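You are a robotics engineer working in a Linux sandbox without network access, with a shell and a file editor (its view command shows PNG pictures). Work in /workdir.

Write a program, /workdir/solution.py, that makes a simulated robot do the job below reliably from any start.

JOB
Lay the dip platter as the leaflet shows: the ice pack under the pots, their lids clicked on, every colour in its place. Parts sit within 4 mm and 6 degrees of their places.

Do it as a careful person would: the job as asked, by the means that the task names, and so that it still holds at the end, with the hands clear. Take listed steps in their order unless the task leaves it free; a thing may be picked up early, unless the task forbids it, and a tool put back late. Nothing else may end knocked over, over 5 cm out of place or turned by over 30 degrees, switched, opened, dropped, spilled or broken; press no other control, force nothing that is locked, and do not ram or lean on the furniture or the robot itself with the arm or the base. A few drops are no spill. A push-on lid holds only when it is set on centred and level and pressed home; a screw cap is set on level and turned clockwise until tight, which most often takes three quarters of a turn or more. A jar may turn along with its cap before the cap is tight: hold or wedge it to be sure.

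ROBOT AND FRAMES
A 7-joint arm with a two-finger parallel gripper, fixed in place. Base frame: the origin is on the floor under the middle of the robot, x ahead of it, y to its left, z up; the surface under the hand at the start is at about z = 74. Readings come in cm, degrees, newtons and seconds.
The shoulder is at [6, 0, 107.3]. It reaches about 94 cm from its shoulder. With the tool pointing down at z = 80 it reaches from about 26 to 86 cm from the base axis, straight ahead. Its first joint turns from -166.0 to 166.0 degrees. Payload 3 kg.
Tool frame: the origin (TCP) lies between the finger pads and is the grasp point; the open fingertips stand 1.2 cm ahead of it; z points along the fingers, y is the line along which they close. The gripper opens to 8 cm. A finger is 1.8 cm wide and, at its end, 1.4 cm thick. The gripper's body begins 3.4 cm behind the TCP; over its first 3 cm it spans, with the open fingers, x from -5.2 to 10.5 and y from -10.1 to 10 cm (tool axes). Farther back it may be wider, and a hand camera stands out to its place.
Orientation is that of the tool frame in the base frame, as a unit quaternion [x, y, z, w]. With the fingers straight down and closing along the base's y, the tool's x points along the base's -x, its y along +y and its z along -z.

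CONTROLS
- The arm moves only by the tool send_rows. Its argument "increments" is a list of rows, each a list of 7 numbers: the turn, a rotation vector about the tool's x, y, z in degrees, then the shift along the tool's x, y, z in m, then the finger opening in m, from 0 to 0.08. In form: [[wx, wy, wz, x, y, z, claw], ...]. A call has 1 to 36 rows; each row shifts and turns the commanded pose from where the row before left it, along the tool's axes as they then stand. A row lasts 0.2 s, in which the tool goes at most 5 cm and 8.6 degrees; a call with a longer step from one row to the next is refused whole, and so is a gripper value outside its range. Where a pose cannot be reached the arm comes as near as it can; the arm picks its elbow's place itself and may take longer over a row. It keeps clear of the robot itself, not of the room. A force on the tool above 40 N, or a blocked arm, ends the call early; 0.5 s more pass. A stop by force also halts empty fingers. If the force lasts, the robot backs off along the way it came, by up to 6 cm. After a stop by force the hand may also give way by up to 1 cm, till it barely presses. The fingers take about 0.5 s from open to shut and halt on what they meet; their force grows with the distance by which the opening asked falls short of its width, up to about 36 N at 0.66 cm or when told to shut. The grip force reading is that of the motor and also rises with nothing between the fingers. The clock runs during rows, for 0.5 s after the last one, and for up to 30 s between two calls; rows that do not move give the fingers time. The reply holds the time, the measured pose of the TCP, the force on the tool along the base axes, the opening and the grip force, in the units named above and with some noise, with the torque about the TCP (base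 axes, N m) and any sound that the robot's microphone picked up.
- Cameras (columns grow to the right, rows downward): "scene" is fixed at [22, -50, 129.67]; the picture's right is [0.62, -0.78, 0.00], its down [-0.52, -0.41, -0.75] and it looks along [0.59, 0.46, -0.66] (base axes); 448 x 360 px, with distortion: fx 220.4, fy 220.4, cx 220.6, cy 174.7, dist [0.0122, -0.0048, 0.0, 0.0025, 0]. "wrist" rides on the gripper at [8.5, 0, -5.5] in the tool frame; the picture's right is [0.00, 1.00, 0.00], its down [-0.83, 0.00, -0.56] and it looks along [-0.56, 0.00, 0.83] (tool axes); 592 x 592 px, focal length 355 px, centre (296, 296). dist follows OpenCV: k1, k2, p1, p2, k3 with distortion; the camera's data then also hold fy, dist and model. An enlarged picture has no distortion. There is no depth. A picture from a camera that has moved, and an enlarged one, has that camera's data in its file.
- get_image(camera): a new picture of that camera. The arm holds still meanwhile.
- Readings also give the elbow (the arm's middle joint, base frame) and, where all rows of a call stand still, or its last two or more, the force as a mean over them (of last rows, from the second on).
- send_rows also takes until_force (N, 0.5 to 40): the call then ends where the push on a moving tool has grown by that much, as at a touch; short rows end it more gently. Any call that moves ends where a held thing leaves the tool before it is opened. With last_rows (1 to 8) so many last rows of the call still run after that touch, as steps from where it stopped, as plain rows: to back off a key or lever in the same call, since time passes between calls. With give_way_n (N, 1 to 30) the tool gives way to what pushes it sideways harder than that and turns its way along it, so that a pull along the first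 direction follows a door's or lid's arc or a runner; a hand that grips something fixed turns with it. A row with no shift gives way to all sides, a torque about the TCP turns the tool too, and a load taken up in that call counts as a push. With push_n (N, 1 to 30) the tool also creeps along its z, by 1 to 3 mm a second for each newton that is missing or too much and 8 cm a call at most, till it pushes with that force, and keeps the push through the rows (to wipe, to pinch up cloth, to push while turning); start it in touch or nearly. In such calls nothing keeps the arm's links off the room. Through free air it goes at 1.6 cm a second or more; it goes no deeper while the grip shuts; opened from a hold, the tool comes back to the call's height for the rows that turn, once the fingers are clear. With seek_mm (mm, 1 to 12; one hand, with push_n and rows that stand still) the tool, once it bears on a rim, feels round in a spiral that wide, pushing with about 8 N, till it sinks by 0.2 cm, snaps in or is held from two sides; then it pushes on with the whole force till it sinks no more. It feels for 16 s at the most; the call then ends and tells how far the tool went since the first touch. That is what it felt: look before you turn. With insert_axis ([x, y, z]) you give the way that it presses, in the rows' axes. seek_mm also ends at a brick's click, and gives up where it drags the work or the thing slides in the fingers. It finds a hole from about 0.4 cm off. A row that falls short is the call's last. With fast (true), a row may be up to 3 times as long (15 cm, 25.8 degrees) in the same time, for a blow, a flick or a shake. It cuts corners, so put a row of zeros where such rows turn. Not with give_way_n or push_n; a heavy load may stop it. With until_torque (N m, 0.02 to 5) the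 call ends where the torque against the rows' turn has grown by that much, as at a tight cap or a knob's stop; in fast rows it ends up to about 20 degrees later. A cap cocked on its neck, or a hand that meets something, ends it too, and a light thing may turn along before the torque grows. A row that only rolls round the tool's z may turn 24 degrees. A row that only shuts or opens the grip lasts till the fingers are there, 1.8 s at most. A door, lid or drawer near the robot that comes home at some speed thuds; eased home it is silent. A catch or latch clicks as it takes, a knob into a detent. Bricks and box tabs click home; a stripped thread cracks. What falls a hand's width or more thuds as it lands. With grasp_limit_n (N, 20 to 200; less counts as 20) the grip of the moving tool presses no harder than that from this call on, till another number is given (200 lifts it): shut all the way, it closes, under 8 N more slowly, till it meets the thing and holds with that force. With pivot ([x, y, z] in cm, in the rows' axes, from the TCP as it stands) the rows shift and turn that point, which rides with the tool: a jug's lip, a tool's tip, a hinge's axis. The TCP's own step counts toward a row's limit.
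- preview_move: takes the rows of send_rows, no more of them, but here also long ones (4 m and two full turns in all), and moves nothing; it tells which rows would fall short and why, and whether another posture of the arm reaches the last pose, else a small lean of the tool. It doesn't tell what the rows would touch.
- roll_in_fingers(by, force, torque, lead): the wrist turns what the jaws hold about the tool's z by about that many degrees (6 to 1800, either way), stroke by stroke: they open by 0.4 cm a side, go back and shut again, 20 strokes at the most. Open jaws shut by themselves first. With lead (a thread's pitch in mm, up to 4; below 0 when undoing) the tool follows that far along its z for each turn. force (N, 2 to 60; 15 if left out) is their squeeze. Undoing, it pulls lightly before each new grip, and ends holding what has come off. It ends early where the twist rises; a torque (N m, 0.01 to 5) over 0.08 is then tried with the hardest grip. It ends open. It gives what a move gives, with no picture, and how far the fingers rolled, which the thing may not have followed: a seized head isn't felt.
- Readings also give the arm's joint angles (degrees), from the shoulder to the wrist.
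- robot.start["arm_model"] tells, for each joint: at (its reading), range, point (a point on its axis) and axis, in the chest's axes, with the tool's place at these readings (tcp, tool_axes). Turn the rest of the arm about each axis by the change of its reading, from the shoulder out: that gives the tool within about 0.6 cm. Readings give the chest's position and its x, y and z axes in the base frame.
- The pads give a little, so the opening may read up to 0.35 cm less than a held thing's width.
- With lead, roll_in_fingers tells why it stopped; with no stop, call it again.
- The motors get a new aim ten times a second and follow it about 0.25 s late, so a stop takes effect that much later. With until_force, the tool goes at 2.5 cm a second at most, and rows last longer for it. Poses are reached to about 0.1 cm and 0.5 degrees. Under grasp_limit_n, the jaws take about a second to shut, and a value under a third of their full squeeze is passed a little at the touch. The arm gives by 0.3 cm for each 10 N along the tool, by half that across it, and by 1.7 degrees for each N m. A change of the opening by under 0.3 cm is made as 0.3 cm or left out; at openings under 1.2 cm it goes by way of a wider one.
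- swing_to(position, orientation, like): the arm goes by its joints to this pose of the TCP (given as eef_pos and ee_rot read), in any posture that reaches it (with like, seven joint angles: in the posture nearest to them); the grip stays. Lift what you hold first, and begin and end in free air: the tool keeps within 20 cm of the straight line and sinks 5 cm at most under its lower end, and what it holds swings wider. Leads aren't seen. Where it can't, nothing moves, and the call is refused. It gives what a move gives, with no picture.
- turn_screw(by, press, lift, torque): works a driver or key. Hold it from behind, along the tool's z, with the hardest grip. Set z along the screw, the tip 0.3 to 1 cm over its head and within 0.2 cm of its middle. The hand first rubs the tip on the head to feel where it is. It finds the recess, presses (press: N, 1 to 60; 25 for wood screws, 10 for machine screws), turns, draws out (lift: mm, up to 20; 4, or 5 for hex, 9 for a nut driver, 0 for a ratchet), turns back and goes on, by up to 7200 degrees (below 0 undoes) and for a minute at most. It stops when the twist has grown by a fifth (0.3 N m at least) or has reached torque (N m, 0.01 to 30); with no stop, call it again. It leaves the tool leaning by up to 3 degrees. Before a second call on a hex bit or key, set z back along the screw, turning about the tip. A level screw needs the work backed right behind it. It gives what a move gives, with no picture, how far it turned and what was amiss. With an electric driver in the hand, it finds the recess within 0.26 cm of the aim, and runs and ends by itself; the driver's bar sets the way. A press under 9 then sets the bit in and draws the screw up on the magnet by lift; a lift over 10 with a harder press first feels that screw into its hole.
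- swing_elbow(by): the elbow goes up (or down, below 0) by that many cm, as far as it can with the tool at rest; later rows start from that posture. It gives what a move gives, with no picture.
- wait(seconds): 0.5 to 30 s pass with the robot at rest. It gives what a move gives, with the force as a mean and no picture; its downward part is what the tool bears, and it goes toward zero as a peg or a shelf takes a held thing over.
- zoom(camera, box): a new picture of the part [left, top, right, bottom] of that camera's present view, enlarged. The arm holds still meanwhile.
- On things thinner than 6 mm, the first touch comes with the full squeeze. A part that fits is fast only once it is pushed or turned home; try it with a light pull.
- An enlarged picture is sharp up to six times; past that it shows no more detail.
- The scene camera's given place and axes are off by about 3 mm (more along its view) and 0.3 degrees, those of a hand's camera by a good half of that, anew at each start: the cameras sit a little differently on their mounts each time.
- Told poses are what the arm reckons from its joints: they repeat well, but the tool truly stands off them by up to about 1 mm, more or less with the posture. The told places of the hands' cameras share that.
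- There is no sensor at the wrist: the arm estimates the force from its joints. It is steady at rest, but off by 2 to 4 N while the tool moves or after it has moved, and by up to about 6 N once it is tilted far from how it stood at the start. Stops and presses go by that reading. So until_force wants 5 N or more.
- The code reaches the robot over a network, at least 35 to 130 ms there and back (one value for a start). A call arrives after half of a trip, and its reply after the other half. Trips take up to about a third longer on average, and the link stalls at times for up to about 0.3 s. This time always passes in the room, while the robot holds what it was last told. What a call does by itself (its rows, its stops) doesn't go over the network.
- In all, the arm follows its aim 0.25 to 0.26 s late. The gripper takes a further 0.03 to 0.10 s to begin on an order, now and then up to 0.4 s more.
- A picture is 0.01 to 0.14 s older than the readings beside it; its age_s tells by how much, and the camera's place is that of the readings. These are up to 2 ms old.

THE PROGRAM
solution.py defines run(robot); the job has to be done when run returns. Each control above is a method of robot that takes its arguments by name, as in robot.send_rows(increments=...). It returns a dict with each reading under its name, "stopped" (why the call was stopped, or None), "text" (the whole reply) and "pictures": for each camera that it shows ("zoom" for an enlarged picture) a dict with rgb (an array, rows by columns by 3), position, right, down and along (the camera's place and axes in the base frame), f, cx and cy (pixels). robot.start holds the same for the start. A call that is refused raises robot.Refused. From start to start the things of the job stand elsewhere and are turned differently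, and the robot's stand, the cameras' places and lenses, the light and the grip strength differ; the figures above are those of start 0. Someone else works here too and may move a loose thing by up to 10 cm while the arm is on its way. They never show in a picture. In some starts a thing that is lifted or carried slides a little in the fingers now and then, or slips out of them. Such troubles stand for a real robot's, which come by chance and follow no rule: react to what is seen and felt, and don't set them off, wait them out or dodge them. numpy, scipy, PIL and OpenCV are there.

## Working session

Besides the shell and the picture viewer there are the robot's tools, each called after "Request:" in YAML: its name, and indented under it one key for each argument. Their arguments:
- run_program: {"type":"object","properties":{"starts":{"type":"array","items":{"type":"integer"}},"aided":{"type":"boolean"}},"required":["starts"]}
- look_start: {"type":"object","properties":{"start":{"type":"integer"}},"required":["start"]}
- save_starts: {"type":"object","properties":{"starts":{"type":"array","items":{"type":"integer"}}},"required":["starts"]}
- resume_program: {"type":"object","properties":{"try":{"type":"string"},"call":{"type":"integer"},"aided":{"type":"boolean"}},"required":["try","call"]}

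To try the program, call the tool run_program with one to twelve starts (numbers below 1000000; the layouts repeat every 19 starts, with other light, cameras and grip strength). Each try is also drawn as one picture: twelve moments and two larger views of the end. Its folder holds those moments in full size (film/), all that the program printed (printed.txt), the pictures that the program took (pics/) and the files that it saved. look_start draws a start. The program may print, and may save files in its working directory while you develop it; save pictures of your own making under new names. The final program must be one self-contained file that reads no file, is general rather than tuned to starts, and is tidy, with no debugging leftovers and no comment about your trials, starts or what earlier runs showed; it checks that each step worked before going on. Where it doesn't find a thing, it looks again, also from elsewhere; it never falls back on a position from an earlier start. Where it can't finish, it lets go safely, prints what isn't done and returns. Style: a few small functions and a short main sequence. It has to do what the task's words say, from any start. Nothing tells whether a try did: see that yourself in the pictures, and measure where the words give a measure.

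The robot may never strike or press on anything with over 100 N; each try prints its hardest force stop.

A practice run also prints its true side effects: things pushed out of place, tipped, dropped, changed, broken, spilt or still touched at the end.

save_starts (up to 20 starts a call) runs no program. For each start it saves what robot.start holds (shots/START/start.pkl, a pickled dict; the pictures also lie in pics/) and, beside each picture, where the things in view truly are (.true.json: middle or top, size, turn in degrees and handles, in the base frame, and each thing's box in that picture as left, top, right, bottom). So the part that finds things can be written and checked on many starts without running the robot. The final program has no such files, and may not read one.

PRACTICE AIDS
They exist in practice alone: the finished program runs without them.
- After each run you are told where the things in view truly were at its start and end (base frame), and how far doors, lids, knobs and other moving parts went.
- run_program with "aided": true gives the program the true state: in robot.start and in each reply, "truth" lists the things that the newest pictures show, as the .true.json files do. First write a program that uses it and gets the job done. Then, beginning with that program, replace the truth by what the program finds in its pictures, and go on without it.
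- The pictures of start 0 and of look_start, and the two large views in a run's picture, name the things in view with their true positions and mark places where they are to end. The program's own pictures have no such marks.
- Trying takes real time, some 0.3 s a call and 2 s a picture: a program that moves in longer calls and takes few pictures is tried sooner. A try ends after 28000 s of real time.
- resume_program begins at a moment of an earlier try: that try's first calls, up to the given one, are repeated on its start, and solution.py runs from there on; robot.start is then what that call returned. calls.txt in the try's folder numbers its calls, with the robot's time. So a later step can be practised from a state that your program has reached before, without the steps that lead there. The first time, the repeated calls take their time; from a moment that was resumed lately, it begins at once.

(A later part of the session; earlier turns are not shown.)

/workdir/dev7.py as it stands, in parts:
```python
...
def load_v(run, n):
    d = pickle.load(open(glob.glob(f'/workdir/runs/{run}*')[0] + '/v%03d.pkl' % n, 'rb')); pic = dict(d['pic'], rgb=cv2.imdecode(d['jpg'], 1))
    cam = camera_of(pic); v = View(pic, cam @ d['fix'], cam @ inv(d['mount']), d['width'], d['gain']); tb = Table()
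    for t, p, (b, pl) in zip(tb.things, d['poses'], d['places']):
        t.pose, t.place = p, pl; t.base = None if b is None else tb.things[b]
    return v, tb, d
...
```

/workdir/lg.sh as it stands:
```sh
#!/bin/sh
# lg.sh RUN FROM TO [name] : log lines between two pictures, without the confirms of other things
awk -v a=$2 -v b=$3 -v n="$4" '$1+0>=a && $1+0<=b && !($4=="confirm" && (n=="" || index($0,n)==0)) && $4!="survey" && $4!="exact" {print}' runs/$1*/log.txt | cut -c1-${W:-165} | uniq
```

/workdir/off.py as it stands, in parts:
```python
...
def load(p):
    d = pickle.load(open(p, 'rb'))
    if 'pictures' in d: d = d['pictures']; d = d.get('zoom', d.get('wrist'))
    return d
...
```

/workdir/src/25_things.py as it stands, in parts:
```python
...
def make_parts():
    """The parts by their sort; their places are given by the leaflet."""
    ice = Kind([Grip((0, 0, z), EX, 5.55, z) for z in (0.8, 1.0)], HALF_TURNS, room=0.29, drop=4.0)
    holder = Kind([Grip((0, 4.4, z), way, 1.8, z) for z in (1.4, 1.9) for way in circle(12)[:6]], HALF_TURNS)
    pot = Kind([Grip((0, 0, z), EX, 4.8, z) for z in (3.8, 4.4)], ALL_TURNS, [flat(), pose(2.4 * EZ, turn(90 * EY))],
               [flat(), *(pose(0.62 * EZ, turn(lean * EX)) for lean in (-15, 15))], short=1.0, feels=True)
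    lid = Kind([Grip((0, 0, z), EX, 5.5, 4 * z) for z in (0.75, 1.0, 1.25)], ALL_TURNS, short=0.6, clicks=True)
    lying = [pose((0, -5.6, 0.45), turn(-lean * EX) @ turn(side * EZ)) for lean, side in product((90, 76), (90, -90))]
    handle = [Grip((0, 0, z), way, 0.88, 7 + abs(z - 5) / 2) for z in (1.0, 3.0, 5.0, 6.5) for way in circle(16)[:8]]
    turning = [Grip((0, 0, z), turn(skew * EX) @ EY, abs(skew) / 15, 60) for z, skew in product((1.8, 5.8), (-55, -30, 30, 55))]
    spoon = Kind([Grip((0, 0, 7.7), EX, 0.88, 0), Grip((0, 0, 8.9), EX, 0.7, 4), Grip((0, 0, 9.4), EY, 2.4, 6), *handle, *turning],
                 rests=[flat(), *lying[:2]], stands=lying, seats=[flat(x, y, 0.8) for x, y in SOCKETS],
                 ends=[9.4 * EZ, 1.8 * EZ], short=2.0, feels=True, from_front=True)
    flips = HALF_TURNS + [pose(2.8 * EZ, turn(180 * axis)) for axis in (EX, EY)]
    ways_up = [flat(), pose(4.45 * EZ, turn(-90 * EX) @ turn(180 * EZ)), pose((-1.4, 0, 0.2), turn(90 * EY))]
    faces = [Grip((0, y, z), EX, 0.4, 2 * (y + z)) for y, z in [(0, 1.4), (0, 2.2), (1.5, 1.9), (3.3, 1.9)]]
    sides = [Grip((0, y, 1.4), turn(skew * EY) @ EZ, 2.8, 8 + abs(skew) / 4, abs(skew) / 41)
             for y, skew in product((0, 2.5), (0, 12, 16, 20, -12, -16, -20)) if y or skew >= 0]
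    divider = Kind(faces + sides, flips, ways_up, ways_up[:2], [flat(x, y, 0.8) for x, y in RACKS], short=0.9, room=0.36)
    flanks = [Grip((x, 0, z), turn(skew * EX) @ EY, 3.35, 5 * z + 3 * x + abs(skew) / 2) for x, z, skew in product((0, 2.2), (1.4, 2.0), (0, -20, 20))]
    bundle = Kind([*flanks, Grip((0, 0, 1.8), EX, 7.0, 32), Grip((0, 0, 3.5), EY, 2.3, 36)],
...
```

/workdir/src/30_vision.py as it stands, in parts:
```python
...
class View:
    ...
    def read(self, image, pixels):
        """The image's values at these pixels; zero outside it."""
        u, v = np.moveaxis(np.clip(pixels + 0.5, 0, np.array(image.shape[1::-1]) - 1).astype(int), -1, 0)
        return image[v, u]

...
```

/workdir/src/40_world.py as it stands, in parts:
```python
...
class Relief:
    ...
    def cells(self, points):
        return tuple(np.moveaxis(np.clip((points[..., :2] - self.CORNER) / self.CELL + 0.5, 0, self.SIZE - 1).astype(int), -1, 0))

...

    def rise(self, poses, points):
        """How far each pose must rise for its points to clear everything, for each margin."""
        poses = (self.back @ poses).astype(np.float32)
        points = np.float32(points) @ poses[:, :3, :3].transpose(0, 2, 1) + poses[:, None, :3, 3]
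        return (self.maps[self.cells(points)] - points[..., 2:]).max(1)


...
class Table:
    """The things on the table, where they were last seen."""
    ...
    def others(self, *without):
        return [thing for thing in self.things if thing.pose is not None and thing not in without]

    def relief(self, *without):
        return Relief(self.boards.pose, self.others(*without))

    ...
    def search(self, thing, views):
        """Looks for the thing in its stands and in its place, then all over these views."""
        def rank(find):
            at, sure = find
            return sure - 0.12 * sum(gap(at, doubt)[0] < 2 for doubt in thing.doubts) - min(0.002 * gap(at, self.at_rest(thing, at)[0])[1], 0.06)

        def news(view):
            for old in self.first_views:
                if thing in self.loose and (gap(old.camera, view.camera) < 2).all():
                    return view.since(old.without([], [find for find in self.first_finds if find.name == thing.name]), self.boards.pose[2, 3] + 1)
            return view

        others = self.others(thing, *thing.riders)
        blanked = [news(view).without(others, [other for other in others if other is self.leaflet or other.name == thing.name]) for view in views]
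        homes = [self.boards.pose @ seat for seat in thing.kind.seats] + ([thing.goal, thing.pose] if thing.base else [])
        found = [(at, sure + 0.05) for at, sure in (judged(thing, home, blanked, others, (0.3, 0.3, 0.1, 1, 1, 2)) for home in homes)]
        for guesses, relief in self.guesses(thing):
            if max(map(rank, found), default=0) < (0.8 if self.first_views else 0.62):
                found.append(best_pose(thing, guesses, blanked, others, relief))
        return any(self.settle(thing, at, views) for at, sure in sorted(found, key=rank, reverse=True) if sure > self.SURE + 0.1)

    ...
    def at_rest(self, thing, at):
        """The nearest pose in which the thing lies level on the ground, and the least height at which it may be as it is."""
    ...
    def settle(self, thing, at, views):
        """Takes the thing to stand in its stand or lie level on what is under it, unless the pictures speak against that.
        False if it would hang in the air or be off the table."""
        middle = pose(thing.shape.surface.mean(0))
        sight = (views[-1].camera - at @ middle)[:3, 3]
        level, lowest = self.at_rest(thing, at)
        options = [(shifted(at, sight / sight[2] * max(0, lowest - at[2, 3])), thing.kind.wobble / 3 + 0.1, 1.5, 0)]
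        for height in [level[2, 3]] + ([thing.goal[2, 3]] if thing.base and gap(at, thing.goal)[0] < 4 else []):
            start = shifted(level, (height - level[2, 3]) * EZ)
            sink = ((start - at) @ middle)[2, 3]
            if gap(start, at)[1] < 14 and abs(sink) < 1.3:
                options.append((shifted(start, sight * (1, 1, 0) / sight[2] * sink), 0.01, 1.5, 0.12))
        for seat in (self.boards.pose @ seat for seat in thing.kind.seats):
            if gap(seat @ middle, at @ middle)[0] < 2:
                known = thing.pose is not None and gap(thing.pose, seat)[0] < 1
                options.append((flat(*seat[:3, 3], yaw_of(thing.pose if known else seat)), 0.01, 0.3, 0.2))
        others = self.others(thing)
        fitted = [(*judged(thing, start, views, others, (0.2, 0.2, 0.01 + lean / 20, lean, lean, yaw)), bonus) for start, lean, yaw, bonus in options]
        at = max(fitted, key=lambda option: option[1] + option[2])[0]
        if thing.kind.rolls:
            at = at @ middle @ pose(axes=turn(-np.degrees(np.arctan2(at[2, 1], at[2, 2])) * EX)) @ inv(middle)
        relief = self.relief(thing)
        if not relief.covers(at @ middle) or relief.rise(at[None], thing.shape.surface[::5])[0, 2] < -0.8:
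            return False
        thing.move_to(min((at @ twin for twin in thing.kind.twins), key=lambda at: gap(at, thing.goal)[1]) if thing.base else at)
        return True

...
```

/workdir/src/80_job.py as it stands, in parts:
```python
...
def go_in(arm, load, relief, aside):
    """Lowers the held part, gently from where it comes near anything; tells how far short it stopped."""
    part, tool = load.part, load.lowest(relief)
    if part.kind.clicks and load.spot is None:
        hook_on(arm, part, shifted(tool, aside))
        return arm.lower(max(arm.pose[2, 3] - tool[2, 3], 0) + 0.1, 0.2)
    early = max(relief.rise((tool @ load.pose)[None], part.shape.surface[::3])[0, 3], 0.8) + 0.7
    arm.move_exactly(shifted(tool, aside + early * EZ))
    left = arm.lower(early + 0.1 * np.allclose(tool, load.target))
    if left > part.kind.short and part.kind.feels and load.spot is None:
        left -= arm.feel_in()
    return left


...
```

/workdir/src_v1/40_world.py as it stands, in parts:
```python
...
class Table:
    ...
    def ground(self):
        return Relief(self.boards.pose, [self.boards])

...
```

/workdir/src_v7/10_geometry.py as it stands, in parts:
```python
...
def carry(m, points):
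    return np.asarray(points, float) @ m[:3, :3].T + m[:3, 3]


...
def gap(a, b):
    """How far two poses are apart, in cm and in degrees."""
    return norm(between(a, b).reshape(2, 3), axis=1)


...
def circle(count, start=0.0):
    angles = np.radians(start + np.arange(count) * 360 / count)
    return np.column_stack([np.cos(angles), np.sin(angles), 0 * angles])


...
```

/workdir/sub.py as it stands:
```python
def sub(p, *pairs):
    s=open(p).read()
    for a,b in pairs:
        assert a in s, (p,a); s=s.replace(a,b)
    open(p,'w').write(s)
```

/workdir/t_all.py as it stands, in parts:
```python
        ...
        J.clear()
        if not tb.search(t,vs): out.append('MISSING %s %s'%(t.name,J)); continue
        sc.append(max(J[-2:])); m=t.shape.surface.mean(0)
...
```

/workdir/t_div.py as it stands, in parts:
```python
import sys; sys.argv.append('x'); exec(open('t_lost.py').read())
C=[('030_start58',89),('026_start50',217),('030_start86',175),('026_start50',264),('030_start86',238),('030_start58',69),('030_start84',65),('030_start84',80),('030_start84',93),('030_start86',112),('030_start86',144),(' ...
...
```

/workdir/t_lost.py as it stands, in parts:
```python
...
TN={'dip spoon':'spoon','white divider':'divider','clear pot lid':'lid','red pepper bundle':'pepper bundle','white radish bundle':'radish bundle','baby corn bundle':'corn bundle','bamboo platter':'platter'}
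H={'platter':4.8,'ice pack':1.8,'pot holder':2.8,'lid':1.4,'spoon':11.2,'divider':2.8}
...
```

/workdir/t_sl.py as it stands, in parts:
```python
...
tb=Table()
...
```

```bash
cd /workdir; a=$(grep "DROP spoon" runs/033_start64/log.txt | head -1 | awk '{print $1}'); echo $a; W=150 ./lg.sh 033_start64 $a $((a+75)) spoon | sed -E 's/ c[0-9]+ t[0-9]+//; s/\[[0-9., ]+\] \[/[/' | grep -E "DROP|spoon True|spoon False|STROKE|lower|go_in|!! |plan spoon  |PARK|inhand" | grep -v -- "-4[12]\.[0-9]* *0.8" | awk '/plan/{p=$0; next} {if(p!="" && /lower/){print p}; p=""; print}' | uniq | head -50; echo; grep -B7 -A1 -E "!! (pick_up|hover_over|put_down|check) (the|no|it is)" runs/033_start69/log.txt | grep -E "cucumber|lower|send_rows|!!" | sed -E 's/ c[0-9]+ t[0-9]+//; s/\[[0-9., ]+\] \[/[/' | cut -c1-150 | uniq | tail -32
```

```text
63
 63 DROP spoon [ -4.7  -13.38   5.24]
 63   !! put_down dropped on purpose
 69 search spoon True [ -4.4  -20.9    1.17] ERR [0.05 0.2  0.09] yaw -12.7 tilt 76/77
 71 confirm spoon True [ -4.46 -21.02   1.22] ERR [-0.    0.08  0.09] yaw -11.5 tilt 77/77 
 73 confirm spoon True [ -4.36 -20.82   1.16] ERR [0.07 0.27 0.1 ] yaw -11.5 tilt 76/77 
 73 plan spoon PARK pick [ 80. -24.  -6.] put [ 45.  37. -37.] open 2.9
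 73   lower (np.float64(3.0), 0.4) left 0.02 F [-0.6 -1.4 -0.1]
 75   inhand [0.32, 0.51, 0.53, 0.63, 0.58, 0.62]  w 0.78 ERR [0.04 0.01 0.14] yaw -20.6 tilt 0/1
 75   lower (np.float32(3.0),) left 0.28 F [0.7 1.3 5.1]
 75   go_in 0.28000000000000114 dz 0.13
 78 plan spoon  pick [-45.   0.   0.] put [90. -0.  0.] open 2.9
 78   lower (np.float64(3.0), 0.4) left 0.04 F [-1.2 -2.2  0.6]
 78   !! pick_up the fingers did not close on it
 84 search spoon True [  8.56 -47.09   0.47] (true far [ 76.1 -26.5  80.4])
 86 confirm spoon False [  8.56 -47.09   0.47] (true far [ 76.1 -26.5  80.4]) 
 94 confirm spoon True [  0.41 -42.09   0.74] ERR [ 0.1   0.09 -0.03] yaw -0.6 tilt 6/6 
 96 plan spoon  pick [10. -0.  0.] put [90. -0.  0.] open 2.9
 96   lower (np.float64(3.0), 0.4) left 0.00 F [ 1.4 -0.5  0.5]
 98   inhand [0.46, 0.48, 0.43, 0.54, 0.55, 0.56]  w 0.78 ERR [-0.01 -0.03  0.09] yaw -0.9 tilt 1/6
 98   lower (np.float32(5.0001593),) left 4.35 F [-0.2 -2.4 -0.8]
 98   go_in 4.120159263610844 dz 3.94
 99   inhand [0.42, 0.48, 0.41, 0.49, 0.48, 0.5]  w 0.8 ERR [ 0.02 -0.1  -0.25] yaw -7.0 tilt 1/7
 99   lower (np.float32(5.0001607),) left 4.02 F [ 0.9 -4.1  1.1]
 99   go_in 1.4801606941223042 dz 1.39
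100 confirm spoon False [5.1  4.2  2.61] (true far [80.3 31.1 74.9]) off 0.00 0.0
100   !! check it is not where it was put
106 search spoon True [13.34 20.7   0.37] ERR [ 0.09 -0.15  0.81] yaw 27.1 tilt 77/85
108 confirm spoon True [13.4  20.48  0.38] ERR [-0.07 -0.43  0.28] yaw 25.9 tilt 82/85 
109 plan spoon  pick [90.  0. -0.] put [90.  0.  0.] open 1.9
109   lower (np.float64(3.0), 0.4) left 0.01 F [ 1.3 -1.2  1.5]
111   inhand [0.41, 0.45, 0.44, 0.5, 0.52, 0.54]  w 0.78 ERR [-0.01 -0.09  0.03] yaw 0.2 tilt 1/0
111   lower (np.float32(5.0001945),) left 0.08 F [-1.5 -1.7  2.9]
111   go_in 0.08019454956055938 dz -0.00
112 confirm spoon True [ 5.   -4.52  2.59] ERR [-0.03 -0.04  0.04] yaw -0.3 tilt 0/0 off 0.10 0.0
112 STROKE spoon [ 0.  -6.5 -0. ]
112   lower (2.3, 0.2) left 0.75 F [ 0.  -2.3  0.6]
118 search spoon True [13.21 20.44  0.45] ERR [0.08 0.3  0.02] yaw 0.1 tilt 90/90
120 confirm spoon True [13.3  20.53  0.45] ERR [0.12 0.4  0.02] yaw -0.5 tilt 90/90 
120 confirm spoon True [ 4.99 -4.46  2.56] ERR [-0.04  0.02  0.03] yaw -0.5 tilt 0/0 off 0.18 0.0
120 STROKE spoon [-0.  -1.8 -0. ]
120   lower (2.3, 0.2) left 0.88 F [-0.6 -1.7  0.6]
126 search spoon True [13.33 19.53  0.45] ERR [0.09 0.43 0.11] yaw -0.2 tilt 90/90
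128 confirm spoon True [13.37 19.47  0.45] ERR [0.07 0.38 0.11] yaw -0.9 tilt 90/90 
128 confirm spoon True [ 4.99 -4.46  2.57] ERR [-0.04  0.06  0.03] yaw 0.1 tilt 0/0 off 0.16 0.0
128 STROKE spoon [ 0.  -0.7 -0. ]
128   lower (2.3, 0.2) left 0.88 F [-0.6 -2.1  2.6]
134 search spoon True [13.37 19.02  0.45] ERR [0.12 0.4  0.1 ] yaw -0.4 tilt 90/90
136 confirm spoon True [13.32 18.75  0.45] ERR [0.13 0.13 0.09] yaw 0.2 tilt 90/90 
136 confirm spoon True [ 4.97 -4.47  2.58] ERR [-0.05  0.04  0.02] yaw 0.3 tilt 0/0 off 0.18 0.0
136   !! freeing_stroke the fingers cannot get at it

 64     send_rows stopped in row 6: the force on the tool changed by None F [-0.9, -0.7, 1.5] w 6.8 [  9.65 -35.78   7.41]
 64   lower (np.float64(3.0), 0.4) left 1.61 F [-0.9 -0.7  1.5]
 64   !! pick_up the fingers met something
151   lower (np.float64(3.0), 0.4) left -0.03 F [-0.6 -0.6  0. ]
153   lower (1.6,) left 0.07 F [-1.8 -0.3  3.8]
155   !! check it is not where it was put
190     send_rows stopped in row 8: the force on the tool changed by None F [-0.6, -2.2, 2.3] w 3.0 [-8.4  10.35  4.17]
190   lower (np.float64(3.0), 0.4) left 0.30 F [-0.6 -2.2  2.3]
190   !! pick_up the fingers did not close on it
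202   lower (np.float64(3.0), 0.4) left 0.02 F [-0.5 -0.5  0.2]
202   !! pick_up the fingers did not close on it
210 confirm cucumber bundle True [ -8.86 -40.49   3.44] ERR [0.08 1.28 1.94] yaw 2.5 tilt 54/1 
212   !! hover_over no grasp is free
228   lower (np.float64(3.0), 0.4) left 0.04 F [-0.9 -2.7  1. ]
230   lower (1.6,) left 0.05 F [ 0.  -2.7  5. ]
232   !! check it is not where it was put
284 plan cucumber bundle  pick [-90.  32.   0.] put [ -0.  -0. -23.] open 4.3
285 confirm cucumber bundle True [ -8.76 -39.86   3.37] ERR [0.12 1.91 1.9 ] yaw -0.9 tilt 53/1 
285 plan cucumber bundle  pick [-93.  31.  -2.] put [ -0.  -0. -23.] open 4.3
285   lower (np.float64(3.0), 0.4) left 0.02 F [-0.7 -1.9  0.1]
285     send_rows stopped in row 1: the held thing left the tool; th None F [-2.1, -1.0, 3.4] w 0.0 [ -8.82 -41.96   5.78]
285   !! pick_up the fingers did not close on it
299 confirm cucumber bundle True [ -9.4  -43.26   2.55] ERR [-0.18 -1.42  1.06] yaw 13.6 tilt 53/1 
299 plan cucumber bundle  pick [-74.  29.   8.] put [ -0.  -0. -23.] open 5.3
299   lower (np.float64(3.0), 0.4) left 0.02 F [-1.  -1.7  2.2]
301   !! move_exactly the arm fell short
301   !! go_in the arm fell short
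301   !! put_down the arm fell short
```

```bash
cd /workdir && grep -E "(confirm|search) cucumber" runs/033_start69/log.txt | sed -E 's/ c[0-9]+ t[0-9]+//' | cut -c1-150 | awk '$1>150 && $1<215' ; grep -E "^ *(94|96) .*confirm spoon" runs/033_start64/log.txt | cut -c1-170; python - <<'E'
import glob,re
for f in sorted(glob.glob('/workdir/runs/0[23]*/log.txt')):
    L=open(f).read().split('\n')
    for i,l in enumerate(L):
        m=re.search(r'go_in ([-0-9.e]+) dz',l)
        if m and 0.45<float(m.group(1))<2.0:
            nxt=[x for x in L[i+1:i+6] if 'confirm' in x or 'inhand' in x]
            if nxt and 'confirm spoon' in nxt[0]: print(f.split('/')[3],'%.2f'%float(m.group(1)),'FEEL' if any('FEEL' in x for x in L[i-3:i]) else '',re.sub(r'.*confirm spoon','',nxt[0])[:110])
E
```

```text
163 confirm cucumber bundle True [0.51, 0.51] [ -8.98 -41.32   3.24] ERR [-0.04  0.55  1.81] yaw 3.3 tilt 49/1 
178 confirm cucumber bundle True [0.51, 0.52] [ -8.94 -41.08   3.21] ERR [0.03 0.8  1.81] yaw 2.8 tilt 49/1 
188 confirm cucumber bundle True [0.54, 0.52] [ -8.98 -41.08   3.26] ERR [-0.02  0.8   1.88] yaw 2.2 tilt 49/1 
198 confirm cucumber bundle True [0.54, 0.52] [ -8.92 -40.81   3.28] ERR [0.04 1.02 1.89] yaw 1.5 tilt 51/1 
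210 confirm cucumber bundle True [0.55, 0.53] [ -8.86 -40.49   3.44] ERR [0.08 1.28 1.94] yaw 2.5 tilt 54/1 
 94 c532 t918 confirm spoon True [0.8, 0.81, 0.4, 0.38] [  0.41 -42.09   0.74] ERR [ 0.1   0.09 -0.03] yaw -0.6 tilt 6/6 
 94 c532 t918 confirm spoon True [0.73, 0.73, 0.71, 0.71] [  7.98 -42.01   0.8 ] ERR [0.07 0.07 0.06] yaw 0.2 tilt 0/0 
 96 c540 t934 confirm spoon True [0.74, 0.75, 0.58, 0.57] [  0.96 -41.92   0.8 ] ERR [0.04 0.06 0.07] yaw -0.6 tilt 0/6 
027_start56 1.96   True [0.53, 0.56, 0.41, 0.33] [  0.44 -41.88   0.83] ERR [-0.15  0.26 -0.01] yaw -0.8 tilt 5/6 
032_start59 0.52   True [0.48, 0.48, 0.48, 0.48] [  0.55 -42.     0.8 ] ERR [-0.06  0.02 -0.04] yaw -63.9 tilt 0/0 
032_start60 0.47   True [0.47, 0.47, 0.38, 0.38] [  8.12 -41.92   0.8 ] ERR [-0.38  0.42 -0.04] yaw 9.9 tilt 0/7 
033_start64 1.48 FEEL  False [0.22] [5.1  4.2  2.61] (true far [80.3 31.1 74.9]) off 0.00 0.0
033_start66 0.62   True [0.44, 0.44, 0.39] [4.98 3.75 2.65] ERR [ 0.02 -0.44  0.03] yaw -0.6 tilt 0/0 off 0.39 0.0
033_start69 1.30   False [0.23] [4.92 4.43 2.56] ERR [ 0.05 -0.41 -0.02] yaw -16.6 tilt 0/4 off 0.00 0.0
```

```bash
cd /workdir && grep -E "(confirm|search) cucumber" runs/033_start69/log.txt | sed -E 's/ c[0-9]+ t[0-9]+//' | cut -c1-150 | awk '$1<164' ; grep -B8 -A4 "go_in 1\.30\|go_in 1\.29" runs/033_start69/log.txt | sed -E 's/ c[0-9]+ t[0-9]+//' | cut -c1-160; grep -B9 -A2 "go_in 0\.6[12]" runs/033_start66/log.txt | sed -E 's/ c[0-9]+ t[0-9]+//' | cut -c1-160 | tail -13
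```

```text
  9 search cucumber bundle True [0.61, 0.64, 0.52, 0.71, 0.57, 0.5, 0.66] [ -8.95 -43.35   2.85] ERR [ 0.   -1.66  1.19] yaw 3.0 tilt 58/0
 21 confirm cucumber bundle True [0.58, 0.59] [ -8.91 -43.29   2.98] ERR [ 0.04 -1.5   1.36] yaw 2.6 tilt 55/0 
 31 confirm cucumber bundle True [0.48, 0.48] [ -8.89 -43.02   2.91] ERR [ 0.03 -1.22  1.39] yaw 2.5 tilt 54/0 
 62 confirm cucumber bundle True [0.45, 0.46] [ -8.76 -42.81   2.71] ERR [ 0.09 -0.92  1.19] yaw -1.2 tilt 54/1 
 72 confirm cucumber bundle True [0.53, 0.51] [ -8.82 -42.57   2.72] ERR [ 0.08 -0.74  1.3 ] yaw 1.5 tilt 50/1 
 99 confirm cucumber bundle True [0.52, 0.49] [ -8.89 -42.46   2.79] ERR [ 0.03 -0.63  1.36] yaw 2.9 tilt 51/1 
118 confirm cucumber bundle True [0.45, 0.5] [ -8.93 -42.08   2.6 ] ERR [ 0.01 -0.19  1.29] yaw 2.5 tilt 47/1 
149 confirm cucumber bundle True [0.54, 0.52] [ -8.92 -41.62   2.81] ERR [0.   0.29 1.48] yaw 2.3 tilt 47/1 
163 confirm cucumber bundle True [0.51, 0.51] [ -8.98 -41.32   3.24] ERR [-0.04  0.55  1.81] yaw 3.3 tilt 49/1 
125 confirm spoon True [0.55, 0.47, 0.36, 0.32] [  0.67 -41.94   0.8 ] ERR [0.2  0.52 0.02] yaw 57.0 tilt 0/7 
125 plan spoon  pick [ 0.  0. -0.] put [-89.   0.   0.] open 2.9
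125   lower (np.float64(3.0), 0.4) left 0.07 F [-0.9  0.4 -0.2]
127   inhand [0.36, 0.3, 0.29, 0.38, 0.36, 0.38]  w 0.8 ERR [-0.01 -0.69  0.01] yaw -9.5 tilt 0/5
127   base True q 0.92 vis 0.46 [4.96 0.03 3.96] ERR [-0.02 -0.11 -0.02] yaw -0.6 tilt 0/0
127   exact [ 0.06 -0.03 -0.02  0.24  0.41  0.05]
127     send_rows stopped in row 18: the force on the tool changed b None F [-1.6, -1.1, -1.0] w 0.8 [ 4.92  4.31 12.07]
127   lower (np.float32(5.000112),) left 1.30 F [-1.6 -1.1 -1. ]
127   go_in 1.300112056732175 dz 1.18
128 confirm spoon False [0.23] [4.92 4.43 2.56] ERR [ 0.05 -0.41 -0.02] yaw -16.6 tilt 0/4 off 0.00 0.0
128 confirm spoon True [0.5, 0.51, 0.32] [5.46 4.3  2.99] ERR [-0.3  -0.35  0.34] yaw -16.9 tilt 9/4 off 0.46 9.3
128   base True q 0.93 vis 0.44 [4.91 0.05 3.96] ERR [-0.07 -0.09 -0.02] yaw 0.2 tilt 0/0
128 CHECK spoon off 0.44 9.3
 98 plan spoon  pick [90.  0.  0.] put [90.  0.  0.] open 2.9
100 confirm spoon True [0.72, 0.73, 0.52] [5.   4.54 3.11] ERR [ 0.05 -0.13  0.47] yaw 6.5 tilt 5/0 off 0.47 5.1
100 plan spoon  pick [86.  4.  3.] put [90.  0.  0.] open 2.9
100   exact [-0.08  0.02 -0.01 -0.08  0.41 -0.21]
100   lower (np.float64(3.0), 0.4) left 0.05 F [ 0.8 -0.6 -0.1]
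102   inhand [0.47, 0.27, 0.26, 0.49, 0.46, 0.46]  w 0.71 ERR [ 0.03 -0.1   0.47] yaw 0.3 tilt 0/4
102   base True q 0.84 vis 0.26 [ 5.06 -0.27  4.05] ERR [ 0.   -0.06  0.03] yaw 0.1 tilt 0/0
102     send_rows stopped in row 21: the force on the tool changed b None F [2.0, 0.9, -0.8] w 0.71 [ 5.07  4.27 11.47]
102   lower (np.float32(5.0000587),) left 0.62 F [ 2.   0.9 -0.8]
102   go_in 0.6200586509704635 dz 0.47
103 confirm spoon True [0.44, 0.44, 0.39] [4.98 3.75 2.65] ERR [ 0.02 -0.44  0.03] yaw -0.6 tilt 0/0 off 0.39 0.0
103   base True q 0.82 vis 0.35 [ 5.03 -0.25  4.02] ERR [-0.03 -0.03  0.  ] yaw 0.2 tilt 0/0
```

```bash
cd /workdir && python - <<'E'
exec(open('/workdir/sub.py').read())
sub('src/40_world.py',
('''    def rise(self, poses, points):''','''    def bears(self, at, points):
        """Whether the points, at this pose, have something close under them on all sides of their middle."""
        points = carry(self.back @ at, points)
        borne = points[self.maps[self.cells(points)][:, 2] > points[:, 2] - 0.5] - points.mean(0)
        return (borne @ circle(8).T).max(0, initial=-1).min() > 0

    def rise(self, poses, points):'''),
('''            return sure - 0.12 * sum(gap(at, doubt)[0] < 2 for doubt in thing.doubts) - min(0.002 * gap(at, self.at_rest(thing, at)[0])[1], 0.06)
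''','''            tilt = gap(at, self.at_rest(thing, at)[0])[1]
            toppling = tilt > 15 and not ground.bears(at, thing.shape.surface)
            return sure - 0.12 * (toppling + sum(gap(at, doubt)[0] < 2 for doubt in thing.doubts)) - min(0.002 * tilt, 0.06)
'''),
('''        others = self.others(thing, *thing.riders)
        blanked''','''        others, ground = self.others(thing, *thing.riders), self.relief(thing, *thing.riders)
        blanked'''),
('''(0.8 if self.first_views else 0.62)''','''(0.8 if self.first_views else 0.55)'''),
('''0.01, 0.3, 0.2))''','''0.01, 0.3, 0.06 if thing.misses else 0.2))'''))
sub('src/25_things.py',('short=2.0, feels=True','short=1.0, feels=True'))
sub('src/80_job.py',('''part.kind.feels and load.spot is None:''','''part.kind.feels and (load.spot is None or part.kind.seats):'''))
E
cat > t_first.py <<'E'
# replay the first survey of stored runs and compare with the truth
import sys; sys.argv.append('x'); exec(open('t_lost.py').read())
for run in sys.argv[1:-1]:
    t0=time.time(); L=[load_v(run,n) for n in (2,4,5,6,7,8,9)]; vs=[l[0] for l in L]; T=sum((l[2]['truth'] for l in L),[]); tb=Table(); tb.boards.pose=load_v(run,10)[1].boards.pose; out=[]; sc=[]
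    for t in tb.things[1:]:
        J.clear()
        if not tb.search(t,vs): out.append('MISSING %s %s'%(t.name,J)); continue
        sc.append(max(J[-2:]))
        c=[u for u in T if TN.get(u['name'],u['name'].replace(' dip',''))==t.name]
        if c:
            mid=carry(t.pose,(0,0,H.get(t.name,5.2 if 'pot' in t.name else 3.45)/2)); e=min(norm(mid-u['centre']) for u in c)
            if e>0.5: out.append('%s %.2f %s'%(t.name,e,J))
    print(run,'%.0fs'%(time.time()-t0),' '.join('%d'%(100*s) for s in sc),out,flush=True)
E
export OMP_NUM_THREADS=1; (timeout 560 python t_first.py 033_start69 033_start64 033_start66 033_start68 032_start59 032_start60 > /tmp/d1.txt 2>&1 &); timeout 560 python t_div.py 0 5 6 7 9 11 14 15 16 17 21 22 23 26 | sed -E 's/\[[0-9., ]+\] at/at/' | cut -c1-200; cut -c1-300 /tmp/d1.txt; grep -h "search.* ERR" runs/0[23]*/log.txt | awk '$1==9' | python -c "
import sys,re
n=0
for l in sys.stdin:
    m=re.search(r'ERR \[(.*?)\]',l); e=[float(x) for x in m.group(1).split()]; n+=1
    if max(map(abs,e))>0.5: print(l.strip()[:170])
print(n)"
```

```text
0 030_start58 84 divider True at [-6.44  9.03  3.22] ERR [-0.06 -0.02 -0.03] tilt 13/13 8s
5 030_start58 64 divider True at [-16.21  14.     0.71] ERR [-0.03  0.04  0.02] tilt 82/79 29s
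6 030_start84 60 divider True at [-6.57  0.36  3.15] ERR [ 0.02  0.09 -0.11] tilt 13/13 31s
7 030_start84 75 divider True at [-9.6  15.2   0.99] ERR [ 0.13  0.04 -0.02] tilt 54/126 27s
9 030_start86 107 divider True at [-6.33  2.26  2.  ] ERR [ 0.02 -0.04 -0.02] tilt 78/100 26s
11 030_start86 159 divider True at [-9.06 36.82  1.46] ERR [ 0.12 -0.06 -0.03] tilt 76/111 32s
14 026_start47 570 divider True at [-5.74 -0.16  2.23] ERR [ 0.   -0.09  0.05] tilt 88/90 32s
15 026_start47 592 divider True at [-8.94 20.63  1.66] ERR [ 0.02 -0.07  0.16] tilt 69/113 30s
16 026_start47 679 divider True at [-4.72  2.68  2.74] ERR [ 0.09 -0.   -0.05] tilt 8/8 32s
17 026_start47 718 divider True at [-4.63  5.49  1.37] ERR [ 0.07 -0.02 -0.  ] tilt 74/106 33s
21 026_start50 197 divider True at [-13.53  14.43   0.69] ERR [ 0.01 -0.03  0.01] tilt 83/82 29s
22 026_start51 99 divider True at [-9.53 23.36  1.  ] ERR [ 0.01  0.07 -0.37] tilt 90/107 29s
23 026_start51 113 divider True at [-7.66 24.01  2.2 ] ERR [-0.17  0.09  0.05] tilt 0/9 29s
26 026_start53 581 divider True at [-4.96 10.12  1.96] ERR [-0.08  0.01  0.03] tilt 90/90 30s
033_start69 95s 68 63 68 56 55 62 56 77 74 75 69 51 79 75 70 68 67 63 75 75 66 ['spoon 31.00 [0.0, 0.46, 0.52, 0.43, 0.53, 0.53, 0.43, 0.22, 0.43, 0.25, 0.44, 0.3, 0.39, 0.3, 0.23, 0.33, 0.19, 0.18, 0.27, 0.22, 0.28, 0.22, 0.51, 0.44]']
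033_start64 71s 78 72 83 79 65 66 61 79 87 84 74 69 84 72 69 60 65 61 69 75 62 ['lid 7.39 [0.8, 0.84, 0.84]']
033_start66 75s 74 66 80 80 66 71 71 78 77 78 75 64 82 76 75 74 67 69 71 75 66 []
033_start68 96s 66 66 72 61 54 61 53 77 75 76 67 59 89 80 75 72 67 68 67 66 72 ['spoon 31.06 [0.0, 0.49, 0.57, 0.38, 0.35, 0.26, 0.15, 0.59, 0.34]']
9 c35 t55 search cucumber bundle True [0.61, 0.64, 0.52, 0.71, 0.57, 0.5, 0.66] [ -8.95 -43.35   2.85] ERR [ 0.   -1.66  1.19] yaw 3.0 tilt 58/0
319
```

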